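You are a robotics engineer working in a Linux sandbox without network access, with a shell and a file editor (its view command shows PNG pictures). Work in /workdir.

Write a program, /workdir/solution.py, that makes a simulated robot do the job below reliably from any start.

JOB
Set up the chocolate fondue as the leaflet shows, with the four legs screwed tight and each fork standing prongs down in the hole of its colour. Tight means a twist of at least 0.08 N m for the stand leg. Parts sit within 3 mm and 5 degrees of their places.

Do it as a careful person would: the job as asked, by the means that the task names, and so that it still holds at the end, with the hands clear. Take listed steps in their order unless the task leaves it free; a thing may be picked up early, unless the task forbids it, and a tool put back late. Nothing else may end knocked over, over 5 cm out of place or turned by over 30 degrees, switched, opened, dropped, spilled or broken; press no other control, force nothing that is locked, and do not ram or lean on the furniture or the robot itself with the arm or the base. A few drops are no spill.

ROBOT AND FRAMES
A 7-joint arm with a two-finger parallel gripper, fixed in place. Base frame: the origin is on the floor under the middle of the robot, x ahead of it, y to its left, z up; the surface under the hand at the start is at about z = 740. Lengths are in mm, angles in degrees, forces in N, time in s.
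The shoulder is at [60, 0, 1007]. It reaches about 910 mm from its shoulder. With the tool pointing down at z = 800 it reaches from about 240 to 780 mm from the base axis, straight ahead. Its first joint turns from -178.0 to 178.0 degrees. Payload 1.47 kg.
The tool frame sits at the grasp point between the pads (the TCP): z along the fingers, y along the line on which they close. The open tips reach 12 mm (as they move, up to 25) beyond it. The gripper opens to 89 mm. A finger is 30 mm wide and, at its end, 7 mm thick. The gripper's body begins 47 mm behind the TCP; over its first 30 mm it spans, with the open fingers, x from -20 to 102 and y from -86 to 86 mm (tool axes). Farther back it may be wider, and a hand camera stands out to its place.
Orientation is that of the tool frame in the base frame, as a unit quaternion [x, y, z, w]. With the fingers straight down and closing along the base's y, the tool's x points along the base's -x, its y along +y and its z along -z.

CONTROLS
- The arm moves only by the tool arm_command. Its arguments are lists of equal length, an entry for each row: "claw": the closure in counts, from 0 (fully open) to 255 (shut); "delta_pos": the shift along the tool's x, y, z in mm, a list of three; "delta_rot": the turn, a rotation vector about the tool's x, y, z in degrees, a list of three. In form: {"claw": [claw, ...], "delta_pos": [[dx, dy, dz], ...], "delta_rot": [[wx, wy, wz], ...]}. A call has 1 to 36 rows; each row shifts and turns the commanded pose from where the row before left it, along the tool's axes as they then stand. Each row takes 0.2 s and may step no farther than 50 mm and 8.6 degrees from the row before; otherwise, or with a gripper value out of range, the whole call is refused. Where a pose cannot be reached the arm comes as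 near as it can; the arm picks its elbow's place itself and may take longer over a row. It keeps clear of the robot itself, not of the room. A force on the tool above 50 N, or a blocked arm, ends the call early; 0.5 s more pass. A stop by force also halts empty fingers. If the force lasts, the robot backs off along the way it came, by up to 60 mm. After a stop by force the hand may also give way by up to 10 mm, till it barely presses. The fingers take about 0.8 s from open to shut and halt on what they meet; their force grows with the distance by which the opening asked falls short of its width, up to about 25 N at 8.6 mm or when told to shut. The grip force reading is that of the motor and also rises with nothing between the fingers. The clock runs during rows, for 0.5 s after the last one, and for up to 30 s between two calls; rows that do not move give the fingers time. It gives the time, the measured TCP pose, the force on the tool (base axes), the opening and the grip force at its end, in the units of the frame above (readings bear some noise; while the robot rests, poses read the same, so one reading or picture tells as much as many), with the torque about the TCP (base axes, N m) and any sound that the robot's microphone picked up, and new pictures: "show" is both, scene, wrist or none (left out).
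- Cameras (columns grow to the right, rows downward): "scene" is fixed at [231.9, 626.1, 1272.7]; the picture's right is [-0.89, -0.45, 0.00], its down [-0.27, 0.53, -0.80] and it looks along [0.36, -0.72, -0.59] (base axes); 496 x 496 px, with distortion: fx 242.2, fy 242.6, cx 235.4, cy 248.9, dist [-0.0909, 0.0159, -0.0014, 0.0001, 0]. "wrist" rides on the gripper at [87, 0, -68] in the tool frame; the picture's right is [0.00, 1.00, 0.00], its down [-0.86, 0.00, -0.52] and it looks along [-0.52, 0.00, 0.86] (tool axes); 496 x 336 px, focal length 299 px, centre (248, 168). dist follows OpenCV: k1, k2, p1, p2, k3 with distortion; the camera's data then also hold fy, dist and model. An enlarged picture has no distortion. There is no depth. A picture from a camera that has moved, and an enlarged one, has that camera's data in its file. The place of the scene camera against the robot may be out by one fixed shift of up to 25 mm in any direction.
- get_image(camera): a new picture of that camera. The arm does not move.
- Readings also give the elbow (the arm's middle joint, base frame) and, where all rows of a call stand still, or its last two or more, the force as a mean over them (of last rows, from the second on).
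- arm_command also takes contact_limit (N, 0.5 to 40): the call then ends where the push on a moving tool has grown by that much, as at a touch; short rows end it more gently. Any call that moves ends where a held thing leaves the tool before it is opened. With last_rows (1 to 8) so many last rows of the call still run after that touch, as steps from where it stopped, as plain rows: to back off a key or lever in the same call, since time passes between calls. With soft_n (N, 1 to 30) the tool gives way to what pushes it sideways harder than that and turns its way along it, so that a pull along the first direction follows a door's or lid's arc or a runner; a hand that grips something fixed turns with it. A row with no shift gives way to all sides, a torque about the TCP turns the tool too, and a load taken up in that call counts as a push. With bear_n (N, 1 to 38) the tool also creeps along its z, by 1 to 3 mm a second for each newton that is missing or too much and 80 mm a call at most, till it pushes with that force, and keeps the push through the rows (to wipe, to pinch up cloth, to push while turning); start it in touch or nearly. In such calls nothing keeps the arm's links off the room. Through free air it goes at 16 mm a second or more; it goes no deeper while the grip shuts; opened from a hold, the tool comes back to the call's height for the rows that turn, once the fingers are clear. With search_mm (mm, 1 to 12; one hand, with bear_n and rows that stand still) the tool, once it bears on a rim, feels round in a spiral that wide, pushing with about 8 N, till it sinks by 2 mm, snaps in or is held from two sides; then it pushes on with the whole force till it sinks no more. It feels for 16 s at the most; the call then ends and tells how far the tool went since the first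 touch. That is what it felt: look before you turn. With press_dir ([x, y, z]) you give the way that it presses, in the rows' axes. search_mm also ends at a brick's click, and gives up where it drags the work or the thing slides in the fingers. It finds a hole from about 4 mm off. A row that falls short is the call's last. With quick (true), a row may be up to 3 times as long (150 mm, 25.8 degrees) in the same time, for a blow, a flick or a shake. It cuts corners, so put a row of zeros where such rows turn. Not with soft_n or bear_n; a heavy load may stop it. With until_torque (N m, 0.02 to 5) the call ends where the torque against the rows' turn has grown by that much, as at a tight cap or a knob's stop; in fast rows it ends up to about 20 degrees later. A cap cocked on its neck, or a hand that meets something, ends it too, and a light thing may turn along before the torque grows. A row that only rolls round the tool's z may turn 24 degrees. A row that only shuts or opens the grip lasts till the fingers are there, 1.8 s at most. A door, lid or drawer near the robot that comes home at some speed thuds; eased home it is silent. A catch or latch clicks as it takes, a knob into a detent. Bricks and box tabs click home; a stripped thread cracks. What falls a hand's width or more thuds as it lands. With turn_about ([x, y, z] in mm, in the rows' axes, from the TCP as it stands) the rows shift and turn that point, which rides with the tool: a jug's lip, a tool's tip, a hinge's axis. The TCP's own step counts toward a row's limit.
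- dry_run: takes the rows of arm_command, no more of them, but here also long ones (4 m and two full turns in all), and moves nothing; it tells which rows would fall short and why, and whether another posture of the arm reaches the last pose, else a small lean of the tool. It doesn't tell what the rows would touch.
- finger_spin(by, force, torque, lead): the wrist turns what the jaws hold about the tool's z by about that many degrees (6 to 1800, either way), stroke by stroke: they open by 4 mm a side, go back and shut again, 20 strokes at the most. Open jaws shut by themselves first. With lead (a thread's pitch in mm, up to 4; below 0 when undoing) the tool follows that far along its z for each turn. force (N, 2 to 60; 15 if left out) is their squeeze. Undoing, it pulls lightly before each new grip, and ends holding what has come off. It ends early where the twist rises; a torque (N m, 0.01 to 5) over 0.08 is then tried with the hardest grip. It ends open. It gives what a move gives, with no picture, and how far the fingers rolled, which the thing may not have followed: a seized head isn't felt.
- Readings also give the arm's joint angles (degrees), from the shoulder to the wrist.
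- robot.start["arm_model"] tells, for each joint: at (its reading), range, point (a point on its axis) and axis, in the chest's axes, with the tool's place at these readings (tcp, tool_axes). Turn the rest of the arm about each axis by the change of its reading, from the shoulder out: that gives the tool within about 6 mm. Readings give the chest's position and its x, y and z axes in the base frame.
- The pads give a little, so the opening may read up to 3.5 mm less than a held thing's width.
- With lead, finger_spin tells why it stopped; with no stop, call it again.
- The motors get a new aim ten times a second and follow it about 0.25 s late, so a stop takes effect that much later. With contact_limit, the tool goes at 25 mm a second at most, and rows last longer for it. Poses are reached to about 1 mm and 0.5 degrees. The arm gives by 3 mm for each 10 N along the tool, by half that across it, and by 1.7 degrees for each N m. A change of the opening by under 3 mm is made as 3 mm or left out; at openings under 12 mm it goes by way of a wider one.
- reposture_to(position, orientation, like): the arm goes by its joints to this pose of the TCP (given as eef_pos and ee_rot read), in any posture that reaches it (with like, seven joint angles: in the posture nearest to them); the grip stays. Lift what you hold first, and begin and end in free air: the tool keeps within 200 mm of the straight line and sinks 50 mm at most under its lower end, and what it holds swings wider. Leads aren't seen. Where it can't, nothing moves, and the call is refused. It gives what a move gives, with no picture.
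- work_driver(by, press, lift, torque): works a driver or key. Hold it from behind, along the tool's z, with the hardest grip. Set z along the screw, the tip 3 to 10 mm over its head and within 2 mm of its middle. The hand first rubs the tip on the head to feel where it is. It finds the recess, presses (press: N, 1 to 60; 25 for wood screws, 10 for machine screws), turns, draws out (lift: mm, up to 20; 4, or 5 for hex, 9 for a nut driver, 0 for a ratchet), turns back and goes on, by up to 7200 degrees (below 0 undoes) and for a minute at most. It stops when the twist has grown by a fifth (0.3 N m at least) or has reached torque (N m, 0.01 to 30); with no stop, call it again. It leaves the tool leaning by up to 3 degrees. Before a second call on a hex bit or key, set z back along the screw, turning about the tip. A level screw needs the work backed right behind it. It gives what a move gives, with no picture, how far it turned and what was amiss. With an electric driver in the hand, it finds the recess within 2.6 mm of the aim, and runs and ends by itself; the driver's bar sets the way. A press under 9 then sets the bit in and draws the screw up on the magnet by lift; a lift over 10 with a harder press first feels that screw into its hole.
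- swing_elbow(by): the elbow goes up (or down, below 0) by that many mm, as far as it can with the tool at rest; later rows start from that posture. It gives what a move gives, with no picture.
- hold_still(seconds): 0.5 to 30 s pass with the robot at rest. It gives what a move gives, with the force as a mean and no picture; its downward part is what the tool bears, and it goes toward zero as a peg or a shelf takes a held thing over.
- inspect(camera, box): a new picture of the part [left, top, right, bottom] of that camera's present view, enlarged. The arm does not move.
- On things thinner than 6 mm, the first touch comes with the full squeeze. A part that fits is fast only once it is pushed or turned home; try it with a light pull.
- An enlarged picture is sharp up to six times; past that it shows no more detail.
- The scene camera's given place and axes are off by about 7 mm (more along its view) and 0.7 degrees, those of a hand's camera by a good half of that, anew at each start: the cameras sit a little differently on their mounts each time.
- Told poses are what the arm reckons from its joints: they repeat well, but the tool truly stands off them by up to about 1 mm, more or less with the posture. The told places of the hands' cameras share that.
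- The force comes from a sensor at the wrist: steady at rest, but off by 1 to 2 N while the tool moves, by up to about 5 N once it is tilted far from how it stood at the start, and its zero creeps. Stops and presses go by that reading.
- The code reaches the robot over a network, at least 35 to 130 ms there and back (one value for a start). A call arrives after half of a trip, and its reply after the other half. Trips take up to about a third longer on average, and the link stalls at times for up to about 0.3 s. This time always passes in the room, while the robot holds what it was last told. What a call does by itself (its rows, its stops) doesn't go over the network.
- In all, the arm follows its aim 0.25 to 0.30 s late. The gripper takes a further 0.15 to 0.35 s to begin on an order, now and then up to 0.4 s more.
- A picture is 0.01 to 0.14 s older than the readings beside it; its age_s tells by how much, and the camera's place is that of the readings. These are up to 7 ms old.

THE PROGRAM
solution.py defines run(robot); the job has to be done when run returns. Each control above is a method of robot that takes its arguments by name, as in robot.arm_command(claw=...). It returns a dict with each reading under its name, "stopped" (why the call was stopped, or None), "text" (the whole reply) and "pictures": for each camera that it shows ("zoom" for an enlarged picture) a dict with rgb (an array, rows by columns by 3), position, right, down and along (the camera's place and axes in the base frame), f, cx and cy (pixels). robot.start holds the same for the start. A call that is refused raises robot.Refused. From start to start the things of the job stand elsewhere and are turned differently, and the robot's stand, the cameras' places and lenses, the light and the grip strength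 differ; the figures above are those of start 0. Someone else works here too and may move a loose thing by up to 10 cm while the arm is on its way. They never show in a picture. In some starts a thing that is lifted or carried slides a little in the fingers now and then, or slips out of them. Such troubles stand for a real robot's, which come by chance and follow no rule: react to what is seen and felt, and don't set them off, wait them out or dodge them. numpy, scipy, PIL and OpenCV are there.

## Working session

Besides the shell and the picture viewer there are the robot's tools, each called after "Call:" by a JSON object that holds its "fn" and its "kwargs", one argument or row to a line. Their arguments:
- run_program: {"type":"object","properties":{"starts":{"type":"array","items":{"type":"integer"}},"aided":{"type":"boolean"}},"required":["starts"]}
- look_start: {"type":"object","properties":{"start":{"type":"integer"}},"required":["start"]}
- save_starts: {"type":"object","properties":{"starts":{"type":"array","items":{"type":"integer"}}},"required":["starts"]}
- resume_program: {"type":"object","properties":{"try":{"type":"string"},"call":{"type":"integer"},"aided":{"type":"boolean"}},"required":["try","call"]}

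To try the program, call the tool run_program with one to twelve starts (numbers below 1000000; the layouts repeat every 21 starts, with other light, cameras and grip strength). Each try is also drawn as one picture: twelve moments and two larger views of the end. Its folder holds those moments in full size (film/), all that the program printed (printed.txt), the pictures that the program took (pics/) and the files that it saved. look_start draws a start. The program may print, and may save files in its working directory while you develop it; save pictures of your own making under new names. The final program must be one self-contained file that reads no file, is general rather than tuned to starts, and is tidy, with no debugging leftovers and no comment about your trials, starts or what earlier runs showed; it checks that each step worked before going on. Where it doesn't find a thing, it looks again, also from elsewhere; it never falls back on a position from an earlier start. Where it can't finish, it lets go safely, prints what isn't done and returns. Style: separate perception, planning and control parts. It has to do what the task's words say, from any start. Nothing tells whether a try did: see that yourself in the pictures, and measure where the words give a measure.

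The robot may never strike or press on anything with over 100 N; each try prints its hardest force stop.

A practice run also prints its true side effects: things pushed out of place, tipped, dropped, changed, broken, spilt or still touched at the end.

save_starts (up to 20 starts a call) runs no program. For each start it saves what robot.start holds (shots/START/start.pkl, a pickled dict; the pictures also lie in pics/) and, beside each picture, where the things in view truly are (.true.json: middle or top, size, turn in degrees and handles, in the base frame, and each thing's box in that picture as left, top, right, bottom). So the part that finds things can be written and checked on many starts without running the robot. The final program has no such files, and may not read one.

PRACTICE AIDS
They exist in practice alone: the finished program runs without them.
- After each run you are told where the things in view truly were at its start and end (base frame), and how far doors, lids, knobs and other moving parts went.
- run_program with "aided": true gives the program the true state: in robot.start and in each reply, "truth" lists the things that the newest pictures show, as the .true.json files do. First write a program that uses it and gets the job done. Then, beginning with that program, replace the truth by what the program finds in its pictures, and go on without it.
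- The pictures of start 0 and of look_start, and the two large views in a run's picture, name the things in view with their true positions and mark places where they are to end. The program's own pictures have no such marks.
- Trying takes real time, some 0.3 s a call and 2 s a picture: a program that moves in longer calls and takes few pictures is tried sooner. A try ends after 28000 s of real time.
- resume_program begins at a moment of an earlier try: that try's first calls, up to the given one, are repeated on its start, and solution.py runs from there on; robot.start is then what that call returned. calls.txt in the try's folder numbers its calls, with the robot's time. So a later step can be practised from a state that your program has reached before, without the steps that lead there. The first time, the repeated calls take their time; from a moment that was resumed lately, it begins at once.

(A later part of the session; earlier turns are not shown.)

```bash
cd /workdir && ls && wc -l src/*.py
```

```text
build.py
cal.pkl
cal0.py
cal007.npy
cal7.pkl
e1.py
f0.bak
found0.pkl
found1.pkl
found10.pkl
gv.py
kin.py
kin0.py
lay.py
lib0.py
meas.py
mont.py
mos.py
off.py
pics
runs
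sheet.py
shots
sol.py
solution.py
src
start0
t1.py
t10.py
t2.py
t3.py
t4.py
t5.py
t6.py
t7.py
t8.py
t9.py
v
  122 src/00_base.py
   55 src/10_dims.py
  284 src/20_vision.py
  208 src/22_parts.py
  212 src/25_board.py
   99 src/30_kin.py
  152 src/35_plan.py
   39 src/40_arm.py
 1171 total
```

```bash
cd /workdir && cat src/00_base.py src/10_dims.py src/20_vision.py
```

```text
"""Sets up the chocolate fondue: legs, holder, tea light, ring, pot, lid, dishes, forks.

Lengths are in mm and angles in degrees. A pose is a 4 x 4 matrix. A part's frame has its origin
in the middle of its underside (a fork's at the prong tips) and z along its axis. The board's
frame has x toward the fork blocks and y to the left.
"""
import itertools
from dataclasses import dataclass, field

import cv2
import numpy as np
from scipy.optimize import least_squares, linear_sum_assignment
from scipy.spatial.transform import Rotation

# ======================================================================================
# Geometry
# ======================================================================================

X, Y, Z = np.eye(3)


def unit(v):
    v = np.asarray(v, float)
    return v / np.maximum(np.linalg.norm(v, axis=-1, keepdims=True), 1e-9)


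def dot(a, b):
    return np.sum(a * b, axis=-1)


def pose(rotation=np.eye(3), position=np.zeros(3)):
    """A pose, or an array of poses, from rotation matrices and positions."""
    rotation, position = np.asarray(rotation, float), np.asarray(position, float)
    result = np.zeros(np.broadcast_shapes(rotation.shape[:-2], position.shape[:-1]) + (4, 4))
    result[..., :3, :3], result[..., :3, 3], result[..., 3, 3] = rotation, position, 1
    return result


def shift(x=0.0, y=0.0, z=0.0):
    return pose(position=np.stack(np.broadcast_arrays(x, y, z), -1))


def turn(axis, angle):
    vector = np.multiply.outer(angle, axis)
    matrices = Rotation.from_rotvec(vector.reshape(-1, 3), degrees=True).as_matrix()
    return pose(matrices.reshape(vector.shape + (3,)))


def inverse(t):
    back = np.swapaxes(t[..., :3, :3], -1, -2)
    return pose(back, -(back @ t[..., :3, 3:])[..., 0])


def apply(t, points):
    moved = np.asarray(points, float) @ np.swapaxes(t[..., :3, :3], -1, -2)
    return moved + (t[:3, 3] if t.ndim == 2 else t[..., None, :3, 3])


def frame(z, x, position=np.zeros(3)):
    """The pose with this z axis whose x axis is as near to x as it can be."""
    z = unit(z)
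    x = unit(x - z * dot(x, z))
    return pose(np.column_stack([x, np.cross(z, x), z]), position)


def nudge(six):
    """The pose given by three shifts and a rotation vector."""
    return pose(Rotation.from_rotvec(six[3:], degrees=True).as_matrix(), six[:3])


def rotation_vector(t):
    return Rotation.from_matrix(t[:3, :3]).as_rotvec(degrees=True)


def heading(v):
    return np.degrees(np.arctan2(v[1], v[0]))


def direction(angle):
    return np.stack([np.cos(np.radians(angle)), np.sin(np.radians(angle)), 0 * angle], -1)


def angle_between(a, b):
    return np.degrees(np.arccos(np.clip(dot(unit(a), unit(b)), -1, 1)))


def wrap(angle, period=360):
    return (angle + period / 2) % period - period / 2


def distance(a, b):
    """The level distance between the origins of two poses."""
    return np.linalg.norm(a[..., :2, 3] - b[..., :2, 3], axis=-1)


def blend(a, b, share):
    """The pose that lies this share of the way from a to b."""
    rotation = a @ nudge(np.r_[0, 0, 0, share * rotation_vector(inverse(a) @ b)])
    return pose(rotation[:3, :3], a[:3, 3] + share * (b[:3, 3] - a[:3, 3]))


def steps(a, b, length, angle):
    """Poses from a (left out) to b, no farther apart than this length and angle."""
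    count = max(np.linalg.norm(b[:3, 3] - a[:3, 3]) / length,
                np.linalg.norm(rotation_vector(inverse(a) @ b)) / angle, 1)
    count = int(np.ceil(count))
    return [blend(a, b, (i + 1) / count) for i in range(count)]


def grid(*axes):
    return [a.ravel() for a in np.meshgrid(*axes, indexing="ij")]


def span(limit, step):
    """Values from -limit to limit, zero among them."""
    count = int(limit / step)
    return step * np.arange(-count, count + 1.0)


class Trouble(Exception):
    """A step did not go as planned."""


# ======================================================================================
# Dimensions of the hand and of the parts
# ======================================================================================

TABLE = 740.0
FULL_OPENING = 88.9
CAMERA_IN_TOOL = frame([-0.517, 0, 0.856], Y, [86.5, 0, -67.4])

BOARD_HALF = (90.0, 172.0)
BOARD_TOP = 22.0
BLOCK_TOP = 84.0
BLOCK_X, BLOCK_Y = (60.5, 86.5), (67.0, 169.0)
STUDS = [(40.0, 40.0), (40.0, -40.0), (-40.0, 40.0), (-40.0, -40.0)]
STUD_TOP = 30.0
DISH_SEATS = [(17.5, 126.7), (17.5, -126.7), (-52.5, 126.7), (-52.5, -126.7)]
HOLES = [(73.5, side * y) for side in (1, -1) for y in (84.2, 118.3, 152.4)]

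LEG_SHOULDER = 71.0
FORK_LENGTH = 170.0
FORK_REST_HEIGHT = 24.0
SOCKET_RADIUS = 56.6


def tip_depth(opening):
    """How far the finger tips reach beyond the TCP: they swing forward as they close."""
    return np.sqrt(55.0 ** 2 - (35.5 - (FULL_OPENING - opening) / 2) ** 2) - 30.0


def finger_boxes(opening):
    """The fingers as boxes (low corner, high corner) in the tool frame."""
    y, tip = opening / 2, tip_depth(opening)
    swing = 0.13 * opening
    one = np.array([[[-15, y, tip - 40], [15, y + 7, tip]],
                    [[-8, y, tip - 42], [8, y + 14, tip - 8]],
                    [[-14, y - 1, tip - 53], [14, y + 17, tip - 40]],
                    [[-14, y * 0.6, tip - 72], [14, y + 27, tip - 50]],
                    [[-8, y * 0.6, tip - 76 - swing], [8, y + 53 - swing, tip - 55]]])
    other = one.copy()
    other[:, :, 1] = -one[:, ::-1, 1]
    return np.concatenate([one, other])


BODY_BOXES = np.array([[[-22, -52, -80], [25, 52, -47]],
                       [[-30, -52, -120], [31, 52, -80]],
                       [[-38, -48, -185], [38, 48, -120]],
                       [[-57, -18, -122], [-30, 18, -81]],
                       [[30, -8, -128], [80, 8, -88]],
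                       [[72, -22, -102], [103, 22, -64]]], float)


def corners(boxes):
    pick = np.array(list(itertools.product((0, 1), repeat=3)))
    return boxes[:, pick, np.arange(3)]


# ======================================================================================
# Perception: pictures, outlines and how they are matched
# ======================================================================================


def sample(image, uv):
    """The image's values at these (fractional) pixels."""
    flat = np.nan_to_num(uv).reshape(-1, 2).astype(np.float32)
    width = 4096
    padded = np.zeros((-(-len(flat) // width) * width, 2), np.float32)
    padded[:len(flat)] = flat
    values = cv2.remap(image, padded.reshape(-1, width, 2), None, cv2.INTER_LINEAR)
    return values.reshape((-1,) + image.shape[2:])[:len(flat)].reshape(uv.shape[:-1] + image.shape[2:])


def edge_field(tone, blur):
    """The cosine and sine of twice the direction in which the colour changes at sharp edges.

    The size is near 1 at any clear edge, and near 0 on plain surfaces and in soft shadows.
    """
    detail = cv2.GaussianBlur(tone, (0, 0), blur) - cv2.GaussianBlur(tone, (0, 0), 2.5 * blur)
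    gx = cv2.Sobel(detail, cv2.CV_32F, 1, 0) * blur / 8
    gy = cv2.Sobel(detail, cv2.CV_32F, 0, 1) * blur / 8
    xx, yy, xy = (gx * gx).mean(2), (gy * gy).mean(2), (gx * gy).mean(2)
    nearby = cv2.dilate(xx + yy, np.ones((2 * round(1.5 * blur) + 1,) * 2))
    return np.dstack([xx - yy, 2 * xy]) / (0.7 * (xx + yy) + 0.3 * nearby + 0.02 ** 2)[..., None]


class View:
    """A picture of the hand camera, with the camera's pose and the part that the fingers hide."""

    def __init__(self, picture, mount, tool, opening):
        self.rgb = np.asarray(picture["rgb"])[..., :3].astype(np.float32)
        self.tone = np.log(self.rgb + 10)
        axes = np.column_stack([picture[k] for k in ("right", "down", "along")])
        self.told = pose(Rotation.from_matrix(axes).as_matrix(), picture["position"])
        self.f, self.centre = picture["f"], np.array([picture["cx"], picture["cy"]]) - 0.5
        self.tool, self.opening = tool, opening
        self.fields = {}
        self.mount(mount)

    def mount(self, correction):
        """Applies the correction of the camera's told pose, None while it is not known."""
        self.camera = self.told if correction is None else self.told @ correction
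        self.eye = self.camera[:3, 3]
        margin = 5.0 if correction is None else 1.2
        self.clear = np.zeros(self.rgb.shape[:2], np.float32)
        self.clear[2:-2, 2:-2] = 1
        for box in corners(finger_boxes(self.opening) + [[-margin], [margin]]):
            points = apply(self.tool, box)
            if self.depth(points).min() > 15:
                cv2.fillConvexPoly(self.clear, cv2.convexHull(self.project(points).astype(np.int32)), 0)

    def depth(self, points):
        return (points - self.eye) @ self.camera[:3, 2]

    def project(self, points):
        local = (points - self.eye) @ self.camera[:3, :3]
        return local[..., :2] / np.maximum(local[..., 2:], 1e-3) * self.f + self.centre

    def ground(self, uv, height):
        """The points at this height that these pixels show."""
        uv = np.asarray(uv, float)
        rays = np.concatenate([(uv - self.centre) / self.f, np.ones_like(uv[..., :1])], -1)
        rays = rays @ self.camera[:3, :3].T
        return self.eye + rays * (height - self.eye[2]) / np.minimum(rays[..., 2:], -0.3)

    def sees(self, uv):
        return sample(self.clear, uv) > 0.99

    def field(self, blur):
        blur = round(max(blur, 1.0) * 2) / 2
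        if blur not in self.fields:
            self.fields[blur] = edge_field(self.tone, blur)
        return self.fields[blur]

    def colours(self, points):
        uv = self.project(points)
        return sample(self.rgb, uv)[self.sees(uv)]


class Outline:
    """The edges by which a thing shows in a picture, in its own frame.

    A row holds a point on an axis, the axis, a radius, an angle round the axis and a kind. Rims
    and lines are fixed on the thing; sides and ends make up the silhouette of a round body and
    depend on where it is seen from.
    """

    RIM, SIDE, TOP, BOTTOM, LINE = range(5)

    def __init__(self):
        self.rows = np.zeros((0, 12))

    def _add(self, kind, at, heights, radii, angles):
        heights, radii, angles = (a.ravel() for a in np.broadcast_arrays(heights, radii, angles))
        centres = apply(at, np.outer(heights, Z))
        axes = np.tile(np.r_[at[:3, 2], at[:3, 0]], (len(heights), 1))
        rows = np.column_stack([centres, axes, radii, np.radians(angles), np.full(len(heights), kind)])
        self.rows = np.vstack([self.rows, rows])
        return self

    def rim(self, height, radius, count=36, at=np.eye(4)):
        return self._add(self.RIM, at, height, radius, np.arange(count) * 360 / count)

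    def sides(self, heights, radii, count=12, at=np.eye(4)):
        along = np.linspace(*heights, count)[:, None]
        return self._add(self.SIDE, at, along, np.linspace(*np.broadcast_to(radii, 2), count)[:, None], [0, 180])

    def end(self, height, radius, top, count=7, at=np.eye(4), angles=(30, 150)):
        return self._add(self.TOP if top else self.BOTTOM, at, height, radius, np.linspace(*angles, count))

    def line(self, a, b, count):
        a, b = np.asarray(a, float), np.asarray(b, float)
        at = frame(b - a, np.cross(b - a, [0.1, 0.2, 1.0]), a)
        return self._add(self.LINE, at, np.linalg.norm(b - a) * (np.arange(count) + 0.5) / count, 0, 0)

    def edges(self, poses, eye):
        """Points and tangents of the edges, and which of them can show."""
        rotation = np.swapaxes(poses[..., :3, :3], -1, -2)
        centre = self.rows[:, :3] @ rotation + poses[..., None, :3, 3]
        axis, fixed = self.rows[:, 3:6] @ rotation, self.rows[:, 6:9] @ rotation
        radius, angle, kind = self.rows[:, 9], self.rows[:, 10], self.rows[:, 11]
        sight = centre - eye
        along = dot(sight, axis)
        across = sight - axis * along[..., None]
        lean = np.minimum(radius / np.maximum(np.linalg.norm(across, axis=-1), 1e-6), 1)
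        sign = (kind == self.TOP) * 1.0 - (kind == self.BOTTOM)
        side, rim = kind == self.SIDE, kind == self.RIM
        toward = np.where(rim[:, None], fixed, -unit(across))
        share = np.where(side, lean, np.sin(angle) * np.where(sign == 0, 1, sign * np.sign(along)))
        sideways = np.where(side, np.sqrt(1 - lean ** 2), 1) * np.cos(angle)
        radial = toward * share[..., None] + np.cross(toward, axis) * sideways[..., None]
        tangent = np.where((side | (kind == self.LINE))[:, None], axis, np.cross(axis, radial))
        shows = ~((side | (sign * along > 0)) & (lean > 0.6))
        return centre + radial * radius[:, None], tangent, shows

    def in_picture(self, poses, view):
        """Pixels and normals of the edges, their mm per pixel, and which are in view."""
        points, tangents, shows = self.edges(poses, view.eye)
        uv = view.project(points)
        normals = unit((view.project(points + 0.1 * tangents) - uv)[..., ::-1] * [1, -1])
        return uv, normals, view.depth(points) / view.f, shows & view.sees(uv)


def doubled(normals):
    """Normals of edges, in the form that an edge field has."""
    nx, ny = normals[..., 0], normals[..., 1]
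    return np.stack([nx * nx - ny * ny, 2 * nx * ny], -1)


def score(views, outline, poses, blur=1.0, least=0.75):
    """How well the outline at these poses matches the views; blur is in mm.

    An outline of which less than the share `least` is in view is marked down.
    """
    if poses.ndim == 3 and len(poses) > 2000:
        return np.concatenate([score(views, outline, poses[i:i + 2000], blur, least)
                               for i in range(0, len(poses), 2000)])
    total, count = 0.0, 0.0
    for view in views:
        uv, normals, scale, seen = outline.in_picture(poses, view)
        values = sample(view.field(min(blur / max(np.median(scale), 0.05), 8)), uv)
        total = total + np.sum(dot(values, doubled(normals)) * seen, -1)
        count = count + seen.sum(-1)
    return total / np.maximum(count, least * len(outline.rows))


def nearest_edges(view, outline, at, reach):
    """For each point of the outline, the best edge in the picture within reach (mm) of it."""
    uv, normals, scale, seen = outline.in_picture(at, view)
    reach = np.maximum(reach / np.maximum(scale, 0.02), 2.0)
    offsets = np.linspace(-1, 1, 33)
    line = uv[:, None] + normals[:, None] * (reach[:, None] * offsets)[..., None]
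    tangents = normals[:, None, ::-1] * [1, -1]
    step = normals[:, None] * np.maximum(reach / 10, 0.8)[:, None, None]
    change = np.mean([sample(view.tone, line + k * tangents + step) - sample(view.tone, line + k * tangents - step)
                      for k in (-2, -1, 0, 1, 2)], axis=0)
    strength = np.sqrt(np.mean(change ** 2, -1))
    peak = (strength[:, 1:-1] >= strength[:, :-2]) & (strength[:, 1:-1] > strength[:, 2:])
    merit = peak * np.sqrt(np.maximum(strength[:, 1:-1], 0)) * np.exp(-offsets[1:-1] ** 2)
    best, index = merit.argmax(1) + 1, np.arange(len(uv))
    before, top, after = (strength[index, best + k] for k in (-1, 0, 1))
    fraction = np.clip(0.5 * (before - after) / np.minimum(before - 2 * top + after, -1e-6), -0.5, 0.5)
    found = uv + normals * (reach * (offsets[best] + fraction / 16))[:, None]
    usable = seen & (merit.max(1) > 0) & view.sees(line[:, 0]) & view.sees(line[:, -1])
    return found, normals, scale, usable * np.clip(top / 0.2, 0, 1)


def refine(views, outline, place, spread, reaches):
    """The parameters for which the outline at place(parameters, view) lies on the views' edges.

    spread tells how far from zero each parameter is expected to be; 0 keeps it there.
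    """
    spread = np.asarray(spread, float)
    free = spread > 0

    def expand(scaled):
        parameters = np.zeros(len(spread))
        parameters[free] = scaled * spread[free]
        return parameters

    def residuals(scaled, matches, width):
        parts = []
        for view, (found, normals, scale, weight) in zip(views, matches):
            points = outline.edges(place(expand(scaled), view), view.eye)[0]
            miss = dot(view.project(points) - found, normals) * scale / width
            parts.append(np.sqrt(weight * np.log1p(miss ** 2)) * np.sign(miss))
        return np.concatenate(parts + [scaled])

    scaled = np.zeros(free.sum())
    for reach in reaches:
        matches = [nearest_edges(v, outline, place(expand(scaled), v), reach) for v in views]
        scaled = least_squares(residuals, scaled, args=(matches, reach / 4), max_nfev=8).x
    return expand(scaled)


def fit(views, outline, start, spread, axes=None, reaches=(3, 2, 1.2, 0.8)):
    """The pose near start at which the outline fits best.

    spread is given along and about the axes of the pose `axes`: the room's, at the thing's
    origin, unless given.
    """
    axes = pose(position=start[:3, 3]) if axes is None else axes
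    rest = inverse(axes) @ start
    return axes @ nudge(refine(views, outline, lambda p, _: axes @ nudge(p) @ rest, spread, reaches)) @ rest


def around(start, along, across, yaws=(0,), pivot=np.zeros(3)):
    """Poses near start: shifted along and across its axis on the level, and turned about the pivot."""
    dx, dy, yaw = grid(along, across, yaws)
    centre = pose(position=apply(start, pivot)) @ turn(Z, heading(start[:3, 2]))
    return centre @ shift(dx, dy) @ turn(Z, yaw) @ inverse(centre) @ start


def best_of(views, outline, poses, blur=1.5):
    return poses[np.argmax(score(views, outline, poses, blur))]


class TopView:
    """A view redrawn as seen from straight above, true to scale in the plane at one height."""

    def __init__(self, view, height, cell):
        rows, columns = view.rgb.shape[:2]
        seen = view.ground([[0, 0], [columns, 0], [0, rows], [columns, rows]], height)[:, :2]
        low, high = np.clip([seen.min(0) - 20, seen.max(0) + 20], view.eye[:2] - 500, view.eye[:2] + 500)
        self.x, self.y = np.meshgrid(*(np.arange(a, b + 8 * cell, cell) for a, b in zip(low, high)))
        uv = view.project(np.dstack([self.x, self.y, np.full_like(self.x, height)]))
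        valid = cv2.erode(view.sees(uv).astype(np.float32), np.ones((5, 5)))
        self.cell, self.rgb = cell, sample(view.rgb, uv)
        self.edges = edge_field(np.log(self.rgb + 10), 1.0) * valid[..., None]

    def gather(self, image, points, weights=1.0):
        """For each cell, the weighted mean of the image at these points round it."""
        cells = np.round(points[:, :2] / self.cell).astype(int)
        low, high = np.minimum(cells.min(0), 0), np.maximum(cells.max(0), 0)
        kernel = np.zeros((high - low + 1)[::-1], np.float32)
        np.add.at(kernel, tuple((cells - low).T[::-1]), weights / len(cells))
        return cv2.filter2D(image, -1, kernel, anchor=tuple(map(int, -low)), borderType=cv2.BORDER_CONSTANT)


def scan(view, outline, patches, rest, height, yaws, threshold, cell=1.8):
    """Poses at which a thing with this outline and these colour patches may lie, the best first.

    rest is its pose when it is at the room's x = y = 0 and not turned, height that of its edges.
    """
    top = TopView(view, height, cell)
    centred = shift(*-apply(rest, outline.rows[:, :3].mean(0))[:2]) @ rest
    masks = [test(top.rgb).astype(np.float32) for _, test in patches]
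    best, best_yaw = np.full(top.x.shape, -1.0), np.zeros(top.x.shape)
    for yaw in yaws:
        at = turn(Z, yaw) @ centred
        points, tangents, _ = outline.edges(at, 1e5 * Z)
        level = np.abs(points[:, 2] - height) < 10
        weights = doubled(unit(np.cross(tangents[level], Z)))
        match = sum(top.gather(top.edges[..., i], points[level], weights[:, i]) for i in (0, 1))
        for mask, (spots, _) in zip(masks, patches):
            match *= np.minimum(top.gather(mask, apply(at, spots)) / 0.7, 1)
        best_yaw[match > best] = yaw
        best = np.maximum(best, match)
    peaks = np.argwhere((best > threshold) & (best >= cv2.dilate(best, np.ones((13, 13)))))
    peaks = sorted(map(tuple, peaks), key=lambda p: -best[p])
    return [shift(top.x[p], top.y[p]) @ turn(Z, best_yaw[p]) @ centred for p in peaks]
```

```bash
cd /workdir && cat src/22_parts.py src/25_board.py
```

```text
# ======================================================================================
# Perception: what the parts look like
# ======================================================================================


def revolve(profile, at=np.eye(4), pitch=3.5):
    """Points on the surface swept by a line of (radius, height) pairs turning about z."""
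    points = []
    for (r0, z0), (r1, z1) in zip(profile, profile[1:]):
        for share in np.linspace(0, 1, int(np.hypot(r1 - r0, z1 - z0) / pitch) + 2):
            radius, count = r0 + share * (r1 - r0), int(2 * np.pi * max(r0, r1) / pitch) + 4
            points.append(radius * direction(np.arange(count) * 360 / count) + Z * (z0 + share * (z1 - z0)))
    return apply(at, np.vstack(points))


def circle(radius, height):
    return radius * direction(np.arange(0, 360, 20.0)) + Z * height


def strip(heights, offsets=(0,)):
    """Points along a rod's axis, and to either side of it as it lies."""
    height, offset = grid(heights, offsets)
    return np.outer(height, Z) + np.outer(offset, Y)


def is_orange(rgb):
    return (rgb[..., 0] > 1.5 * rgb[..., 1] + 3) & (rgb[..., 0] > 1.8 * rgb[..., 2] + 3)


def is_yellowish(rgb):
    return (rgb[..., 1] > 1.25 * rgb[..., 2] + 5) & (rgb[..., 0] > 0.95 * rgb[..., 1]) & (rgb[..., 0] < 1.9 * rgb[..., 1])


def is_plain(rgb):
    return np.ptp(rgb, axis=-1) < 0.25 * rgb.max(-1) + 10


def is_white(rgb):
    return is_plain(rgb) & (rgb.mean(-1) > 110)


def is_dark(rgb):
    return is_plain(rgb) & (rgb.mean(-1) < 120)


def is_vivid(rgb):
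    return np.ptp(rgb, axis=-1) > 0.35 * rgb.max(-1) + 10


def is_dyed(rgb):
    return is_vivid(rgb) | (rgb.min(-1) > 150)


def is_not(test):
    return lambda rgb: ~test(rgb)


@dataclass
class Rest:
    """A way in which a part can rest, and how to scan for it."""

    pose: np.ndarray
    height: float           # of its clearest edges
    yaws: tuple = (0,)
    cue: Outline = None     # what to scan for, if not the part's outline and patches
    patches: list = None


@dataclass(eq=False)
class Kind:
    """What parts of one kind have in common."""

    name: str
    count: int
    surface: np.ndarray     # points on it
    outline: Outline
    patches: list           # (points on it, test of their colour)
    rests: list
    bright: tuple = None    # points on it that are much brighter than other points on it

    def __post_init__(self):
        self.box = np.array([self.surface.min(0), self.surface.max(0)])
        self.middle = self.box.mean(0)


def lying(height, slope):
    """The pose of a rod that lies along x with its origin at this height."""
    return shift(z=TABLE + height) @ turn(Y, 90 - slope)


STANDING = shift(z=TABLE)
ANY_TURN = np.arange(0, 360, 5.0)
POT_HANDLE = shift(52, 0, 44) @ turn(Y, 85)
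HANDLE_PATCH = [(strip(np.arange(104, 168, 4), (-2.5, 2.5)), is_dyed)]
IN_RACK = lying(FORK_REST_HEIGHT, 0)

LEG = Kind(
    "leg", 4, revolve([(11.2, 0), (11.2, 9), (8, 13), (8, 71), (3.2, 71), (3.2, 80)]),
    Outline().sides((1.5, 8), 11.2, 5).sides((16, 69), 8.0, 12).sides((73, 78), 3.2, 2)
    .end(0, 11.2, False).end(71, 8.0, True, 5),
    [(strip(np.arange(3, 68, 4), (-3, 3)), is_dark)],
    [Rest(lying(11.7, -3), 10, ANY_TURN), Rest(STANDING, 5, cue=Outline().rim(5, 11.5), patches=[(circle(9, 5), is_dark)])],
    bright=(strip([74, 76, 78]), strip([50, 56, 62, 67])))
HOLDER = Kind(
    "tea light holder", 1, revolve([(23.5, 0), (23.5, 16), (19.5, 16)]),
    Outline().rim(16, 23.5).rim(16, 20.7).sides((2, 14), 23.5, 2).end(0, 23.5, False),
    [(circle(21.5, 16), is_yellowish), (circle(8, 12), is_yellowish)],
    [Rest(STANDING, 16)])
TEA_LIGHT = Kind(
    "tea light", 1, revolve([(19.2, 0), (19.2, 18), (0, 18)]),
    Outline().rim(18, 19.2, 48),
    [(circle(12, 16), is_white), (circle(5, 16), is_white)],
    [Rest(STANDING, 18)])
RING = Kind(
    "ring", 1, np.vstack([revolve([(68, 9.5), (68, 13.5), (44, 13.5)]), revolve([(56, 0), (57, 0)])]),
    Outline().rim(13.5, 68.1, 72).rim(13, 43.6, 48),
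    [(circle(56, 13.5), is_dark)],
    [Rest(STANDING, 13.5)])
POT = Kind(
    "pot", 1, np.vstack([revolve([(38, 0), (53, 18), (52.4, 62), (48.8, 62), (48.8, 20), (35, 5)]),
                         revolve([(9, 0), (11, 62), (0, 66)], POT_HANDLE)]),
    Outline().rim(62, 52.4, 48).rim(62, 48.85, 48).sides((8, 58), (9.0, 11.5), 16, POT_HANDLE),
    [(circle(50.6, 62), is_not(is_plain)), (circle(25, 55), is_not(is_orange)),
     (apply(POT_HANDLE, strip(np.arange(10, 60, 5), (-4, 4))), is_orange)],
    [Rest(STANDING, 62, cue=Outline().rim(62, 52.4, 48).rim(62, 48.85, 48), patches=[(circle(25, 55), is_not(is_orange))])])
LID = Kind(
    "lid", 1, revolve([(47, 0), (53, 7), (8, 20), (13.1, 37), (10, 41), (0, 41)]),
    Outline().rim(7, 53, 72).rim(38, 13.1, 18),
    [(circle(40, 12), is_orange), (circle(25, 16), is_orange)],
    [Rest(STANDING, 7)])
DISH = Kind(
    "dish", 4, revolve([(27.7, 0), (27.7, 32), (24.2, 32), (24.2, 4)]),
    Outline().rim(32, 27.75, 48).rim(32, 25.3, 24),
    [(circle(26, 32), is_white), (circle(10, 28), is_plain)],
    [Rest(STANDING, 32)])
FORK = Kind(
    "fork", 6, revolve([(3.5, 0), (3.5, 20), (2, 25), (2, 100), (6, 100), (6, 170)]),
    Outline().sides((104, 164), 6.0, 16).sides((28, 96), 2.0, 10).sides((3, 17), 3.5, 4)
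    .end(100, 5.0, False, 6).end(170, 4.0, True, 6),
    HANDLE_PATCH + [(strip([103, 105], (-2.5, 2.5)), is_dyed), (strip([165, 167], (-2, 2)), is_dyed),
                    (strip(np.arange(25, 96, 4), (-5, 0, 5)), is_not(is_vivid))],
    [Rest(IN_RACK, FORK_REST_HEIGHT, ANY_TURN[:36], Outline().sides((102, 168), 6.0, 16), HANDLE_PATCH)],
    bright=(strip(np.arange(104, 150, 5), (-3, 3)), strip(np.arange(104, 150, 5), (-11, 11))))
KINDS = [POT, LID, RING, DISH, HOLDER, TEA_LIGHT, FORK, LEG]


def merit(views, kind, poses, blur):
    """The score of a part's outline at these poses, marked down where its colours are wrong."""
    result = score(views, kind.outline, poses, blur)
    for points, test in kind.patches:
        pixels = [v.project(apply(poses, points)) for v in views]
        seen = [v.sees(uv) for v, uv in zip(views, pixels)]
        right = sum((test(sample(v.rgb, uv)) & s).sum(-1) for v, uv, s in zip(views, pixels, seen))
        result = result * np.clip((right + 0.5) / (0.7 * sum(s.sum(-1) for s in seen) + 0.5), 0.1, 1)
    if kind.bright:
        light, dark = (np.mean([sample(v.tone, v.project(apply(poses, p))).mean(-2) for v in views], axis=0)
                       for p in kind.bright)
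        result = result * np.clip(0.4 + (light - dark).max(-1), 0.4, 1)
    return result


def showing(views, outline, at, least=0.6):
    """Those of the views that show most of the outline."""
    return [v for v in views if outline.in_picture(at, v)[3].mean() >= least]


def likeness(views, kind, at, blur=0.8):
    """How sure it is, from 0 to 1, that the views show a part of this kind at this pose."""
    views = showing(views, kind.outline, at)
    return float(merit(views, kind, at, blur)) if views else 0.0


def upright(at):
    return at[2, 2] > 0.9


def pivot_of(kind, at):
    """The middle of what a part is best known by."""
    return np.zeros(3) if upright(at) else 135 * Z if kind is FORK else kind.middle


def first_guess(views, kind, start):
    """The pose near a scan's hit that also tells which way the part points."""
    if not upright(start):
        poses = around(start, span(16, 2), span(2, 2), [-2, 2, 178, 182], pivot_of(kind, start))
    elif kind is POT:
        poses = around(start, [0], [0], np.arange(0, 360, 1.5))
    else:
        poses = around(start, span(3, 1.5), span(3, 1.5))
    return poses[np.argmax(merit(views, kind, poses, 1.5))]


def settle(views, kind, start, limit):
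    """The pose of a part that rests within limit of start, shifted and turned on its support only."""
    turns = 0 if upright(start) and kind is not POT else 1
    pivot = pivot_of(kind, start)
    poses = around(start, span(limit + 1.5 * turns, 1.5), span(limit, 1.5), span(turns * (1.5 + limit / 2), 1.5), pivot)
    at = poses[np.argmax(merit(views, kind, poses, 1.2))]
    return best_of(views, kind.outline, around(at, span(1, 0.5), span(1, 0.5), span(turns, 0.5), pivot), 0.5)


def pinpoint(views, kind, start, limit):
    """The same, to a fraction of a pixel."""
    at = settle(views, kind, start, limit)
    turns = 0 if upright(start) and kind is not POT else 1
    return fit(views, kind.outline, at, [1, 1, 0, 0, 0, turns], reaches=(1.0, 0.7))

# ======================================================================================
# Perception: the board, the camera's calibration and the furniture
# ======================================================================================


def board_outline():
    outline = Outline()
    hx, hy = BOARD_HALF
    for side in (1, -1):
        outline.line([-hx + 8, side * hy, BOARD_TOP - 1], [BLOCK_X[0] - 10, side * hy, BOARD_TOP - 1], 14)
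    outline.line([-hx, -hy + 8, BOARD_TOP - 1], [-hx, hy - 8, BOARD_TOP - 1], 30)
    outline.line([hx, -50, BOARD_TOP - 1], [hx, 50, BOARD_TOP - 1], 10)
    outline.rim(BOARD_TOP - 0.5, 25.0, 24)
    for x, y in DISH_SEATS:
        outline.rim(BOARD_TOP - 0.5, 28.8, 20, shift(x, y))
    for x, y in HOLES:
        outline.rim(BLOCK_TOP, 11.0, 16, shift(x, y))
    return outline


def board_marks():
    """The board's sharpest edges: the rings round the holes, the stud tips and the middle seat."""
    outline = Outline().rim(BOARD_TOP - 0.3, 25.2, 48)
    for x, y in HOLES:
        outline.rim(BLOCK_TOP, 10.95, 28, shift(x, y)).rim(BLOCK_TOP, 6.0, 14, shift(x, y))
    for x, y in STUDS:
        outline.rim(STUD_TOP, 2.05, 8, shift(x, y))
    return outline


BOARD_OUTLINE, BOARD_MARKS = board_outline(), board_marks()


def find_board(view):
    """The board's rough pose if this view shows it, else None."""
    found = scan(view, BOARD_OUTLINE, [], shift(z=TABLE), TABLE + BOARD_TOP, np.arange(0, 360, 3.0), 0.15, 2.5)[:4]
    found = [t @ turn(Z, half) for t in found for half in (0, 180)]
    found = [best_of([view], BOARD_OUTLINE, around(t, span(8, 2), span(8, 2), span(3, 1)), 2) for t in found]
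    merits = [score([view], BOARD_OUTLINE, t, 2, least=0.8) for t in found]
    return found[np.argmax(merits)] if found and max(merits) > 0.3 else None


def calibrate(views, board):
    """The correction of the camera's told pose, and the board's pose, from views all round it."""
    singles = [best_of([v], BOARD_OUTLINE, around(board, span(12, 2), span(12, 2), span(2, 1)), 2) for v in views]
    singles = [fit([v], BOARD_OUTLINE, t, [3, 3, 5, 1, 1, 1], reaches=(4, 3, 2)) for v, t in zip(views, singles)]
    landmarks = np.array([[x, y, BLOCK_TOP] for x, y in HOLES] + [[x, y, BOARD_TOP] for x, y in DISH_SEATS])
    spread = np.array([4, 4, 4, 0.5, 0.5, 0.5, 10, 10, 1.5, 0, 0, 2])

    def seen_at(parameters, view):
        return view.camera @ inverse(view.told @ nudge(parameters[:6])) @ board @ nudge(parameters[6:])

    def mismatch(scaled):
        misses = []
        for view, single in zip(views, singles):
            uv = view.project(apply(single, landmarks))
            miss = view.project(apply(seen_at(scaled * spread, view), landmarks)) - uv
            misses.append((miss * view.sees(uv)[:, None] * 300 / view.f).ravel())
        return np.concatenate(misses + [0.5 * scaled])

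    rough = least_squares(mismatch, np.zeros(12), loss="soft_l1").x * spread
    return nudge(rough[:6]), board @ nudge(rough[6:])


def sharpen_calibration(views, mount, board):
    """The same, more exactly, from enlarged views of the board's marks."""
    def seen_at(parameters, view):
        return view.camera @ inverse(view.told @ mount @ nudge(parameters[:6])) @ board @ nudge(parameters[6:])

    fine = refine(views, BOARD_MARKS, seen_at, [2, 2, 2, 0.4, 0.4, 0.4, 2, 2, 1, 0, 0, 0.5], (2.5, 2, 1.5, 1, 0.8))
    return mount @ nudge(fine[:6]), board @ nudge(fine[6:])


def hole_colours(views, board):
    """The colour of the ring round each fork hole."""
    ring = 8.5 * direction(np.arange(0, 360, 20.0))
    return [np.median(np.vstack([v.colours(apply(board, ring + [x, y, BLOCK_TOP])) for v in views]), axis=0)
            for x, y in HOLES]



@dataclass
class Fixture:
    """Something that stands beside the board and has to be kept clear of."""

    outline: Outline
    near: tuple             # where to look for it, in the board's frame
    boxes: list             # (pose, low corner, high corner) in its own frame


LEAN = turn(Y, 30)
LEAFLET = Fixture(
    Outline().line([0, -205, 4], [0, 205, 4], 30).line([5, 212, 13], [60, 212, 108], 10)
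    .line([5, -212, 13], [60, -212, 108], 10),
    (120, 260), [(shift(), [0, -215, 0], [300, 215, 5]), (LEAN, [-2, -215, 0], [2, 215, 305])])
CARD_STAND = Fixture(
    Outline().line([0, -205, 3], [0, 205, 3], 30).line([5, 210, 3], [60, 210, 3], 8).line([5, -210, 3], [60, -210, 3], 8),
    (230, -170), [(shift(), [0, -215, 0], [200, 900, 5]), (shift(), [12, -215, 0], [22, 215, 270])])
TUBE_RACK = Fixture(
    Outline().line([5, 0, 30], [125, 0, 30], 14).line([0, 5, 30], [0, 120, 30], 10).line([130, 5, 30], [130, 120, 30], 10),
    (-140, 480), [(shift(), [-5, -5, 0], [135, 300, 36]), (shift(), [10, 15, 0], [130, 300, 165])])
TABLE_EDGE = Fixture(
    Outline().line([0, -350, 0], [0, 350, 0], 40),
    (-320, 0), [(shift(), [-500, -900, -40], [0, 900, -30])])
FIXTURES = [LEAFLET, CARD_STAND, TUBE_RACK, TABLE_EDGE]

BOARD_BOXES = [(shift(), [-BOARD_HALF[0], -BOARD_HALF[1], 0], [*BOARD_HALF, BOARD_TOP]),
               (shift(), [BLOCK_X[0], BLOCK_Y[0], BOARD_TOP], [BLOCK_X[1], BLOCK_Y[1], BLOCK_TOP]),
               (shift(), [BLOCK_X[0], -BLOCK_Y[1], BOARD_TOP], [BLOCK_X[1], -BLOCK_Y[0], BLOCK_TOP])]
RACK_BOXES = [(shift(), [38, -28, 0], [160, 28, 9]), (shift(), [38, -28, 0], [48, 28, 27]),
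              (shift(), [150, -28, 0], [160, 28, 27])]


def find_fixture(views, fixture, board):
    at = board @ shift(*fixture.near)
    for along, across, yaws, blur in ((span(50, 3), span(48, 8), span(4, 2), 4), (span(4, 1), span(30, 2), span(2, 1), 2)):
        dx, dy, yaw = grid(along, across, yaws)
        at = best_of(views, fixture.outline, at @ shift(dx, dy) @ turn(Z, yaw), blur)
    return at


# ======================================================================================
# Perception: the scene as it is known
# ======================================================================================


def box_points(at, low, high):
    """Points on the top and the sides of a box; large boxes get fewer."""
    size = np.subtract(high, low)
    pitch = 4 if size.max() < 200 else 8 if size.max() < 800 else 200
    x, y, z = grid(*(np.linspace(a, b, int((b - a) / pitch) + 2) for a, b in zip(low, high)))
    outside = np.isin(x, (low[0], high[0])) | np.isin(y, (low[1], high[1])) | (z == high[2])
    return apply(at, np.column_stack([x, y, z])[outside])


@dataclass(eq=False)
class Part:
    kind: Kind
    at: np.ndarray
    colour: np.ndarray = None
    placed: bool = False

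    @property
    def middle(self):
        return apply(self.at, self.kind.middle)


def overlap(a, b):
    """Whether two parts would be in each other's way."""
    if np.linalg.norm(a.middle - b.middle) > 180:
        return False
    cores = [apply(p.at, np.outer(np.linspace(0.1, 0.9, 25) * p.kind.box[1, 2], Z))[:, :2] for p in (a, b)]
    radii = [min(p.kind.box[1, 1], 8 if p.kind is LEG else 99) for p in (a, b)]
    return np.linalg.norm(cores[0][:, None] - cores[1], axis=-1).min() < sum(radii) - 3


class Scene:
    """The board, the fixtures and the parts."""

    def __init__(self, board):
        self.board = board
        self.parts, self.footprints, self.solid = [], [], np.zeros((0, 3))
        self.add_boxes(board, BOARD_BOXES)

    def add_boxes(self, at, boxes):
        """Adds a fixed thing; its first box is what it covers of the table."""
        self.solid = np.vstack([self.solid] + [box_points(at @ t, low, high) for t, low, high in boxes])
        self.footprints.append((inverse(at), np.array(boxes[0][1:])[:, :2], boxes is RACK_BOXES))

    def add_rack(self, fork):
        """The stretch of the rack that this fork lies in."""
        self.add_boxes(shift(*fork.at[:2, 3], TABLE) @ turn(Z, heading(fork.at[:3, 2])), RACK_BOXES)

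    def is_open(self, point, margin, racks=True):
        """Whether this point lies over the bare table, this far from its edge and all fixed things."""
        for back, (low, high), is_rack in self.footprints:
            local = apply(back, point)[:2]
            if (racks or not is_rack) and np.all((local > low - margin) & (local < high + margin)):
                return False
        return True

    def obstacles(self, without=None):
        return np.vstack([self.solid] + [apply(p.at, p.kind.surface) for p in self.parts if p is not without])

    def loose(self, kind):
        return [p for p in self.parts if p.kind is kind and not p.placed]


def find_parts(views, kind, scene, others, least):
    """Parts of this kind that the views show on the table, clear of the others; the surest first."""
    def possible(part, shares=(0.2, 0.7)):
        spots = apply(part.at, np.outer(shares, kind.box[1, 2] * Z))
        free = all(scene.is_open(spot, 14, racks=kind is not FORK) for spot in spots)
        return free and not any(overlap(part, other) for other in others)

    found = []
    for view in views:
        for rest in kind.rests:
            starts = scan(view, rest.cue or kind.outline, rest.patches or kind.patches, rest.pose,
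                          TABLE + rest.height, rest.yaws, 0.12)
            for start in [at for at in starts if possible(Part(kind, at), [0.7])][:3 + 2 * kind.count]:
                at = first_guess([view], kind, start)
                if merit([view], kind, at, 1.2) > 0.6 * least:
                    at = settle([view], kind, at, 1.5)
                    found.append((likeness([view], kind, at), Part(kind, at)))
    kept = []
    for sureness, part in sorted(found, key=lambda pair: -pair[0]):
        if sureness > least and possible(part) and not any(overlap(part, other) for other in kept):
            part.sureness = sureness
            kept.append(part)
    return kept
```

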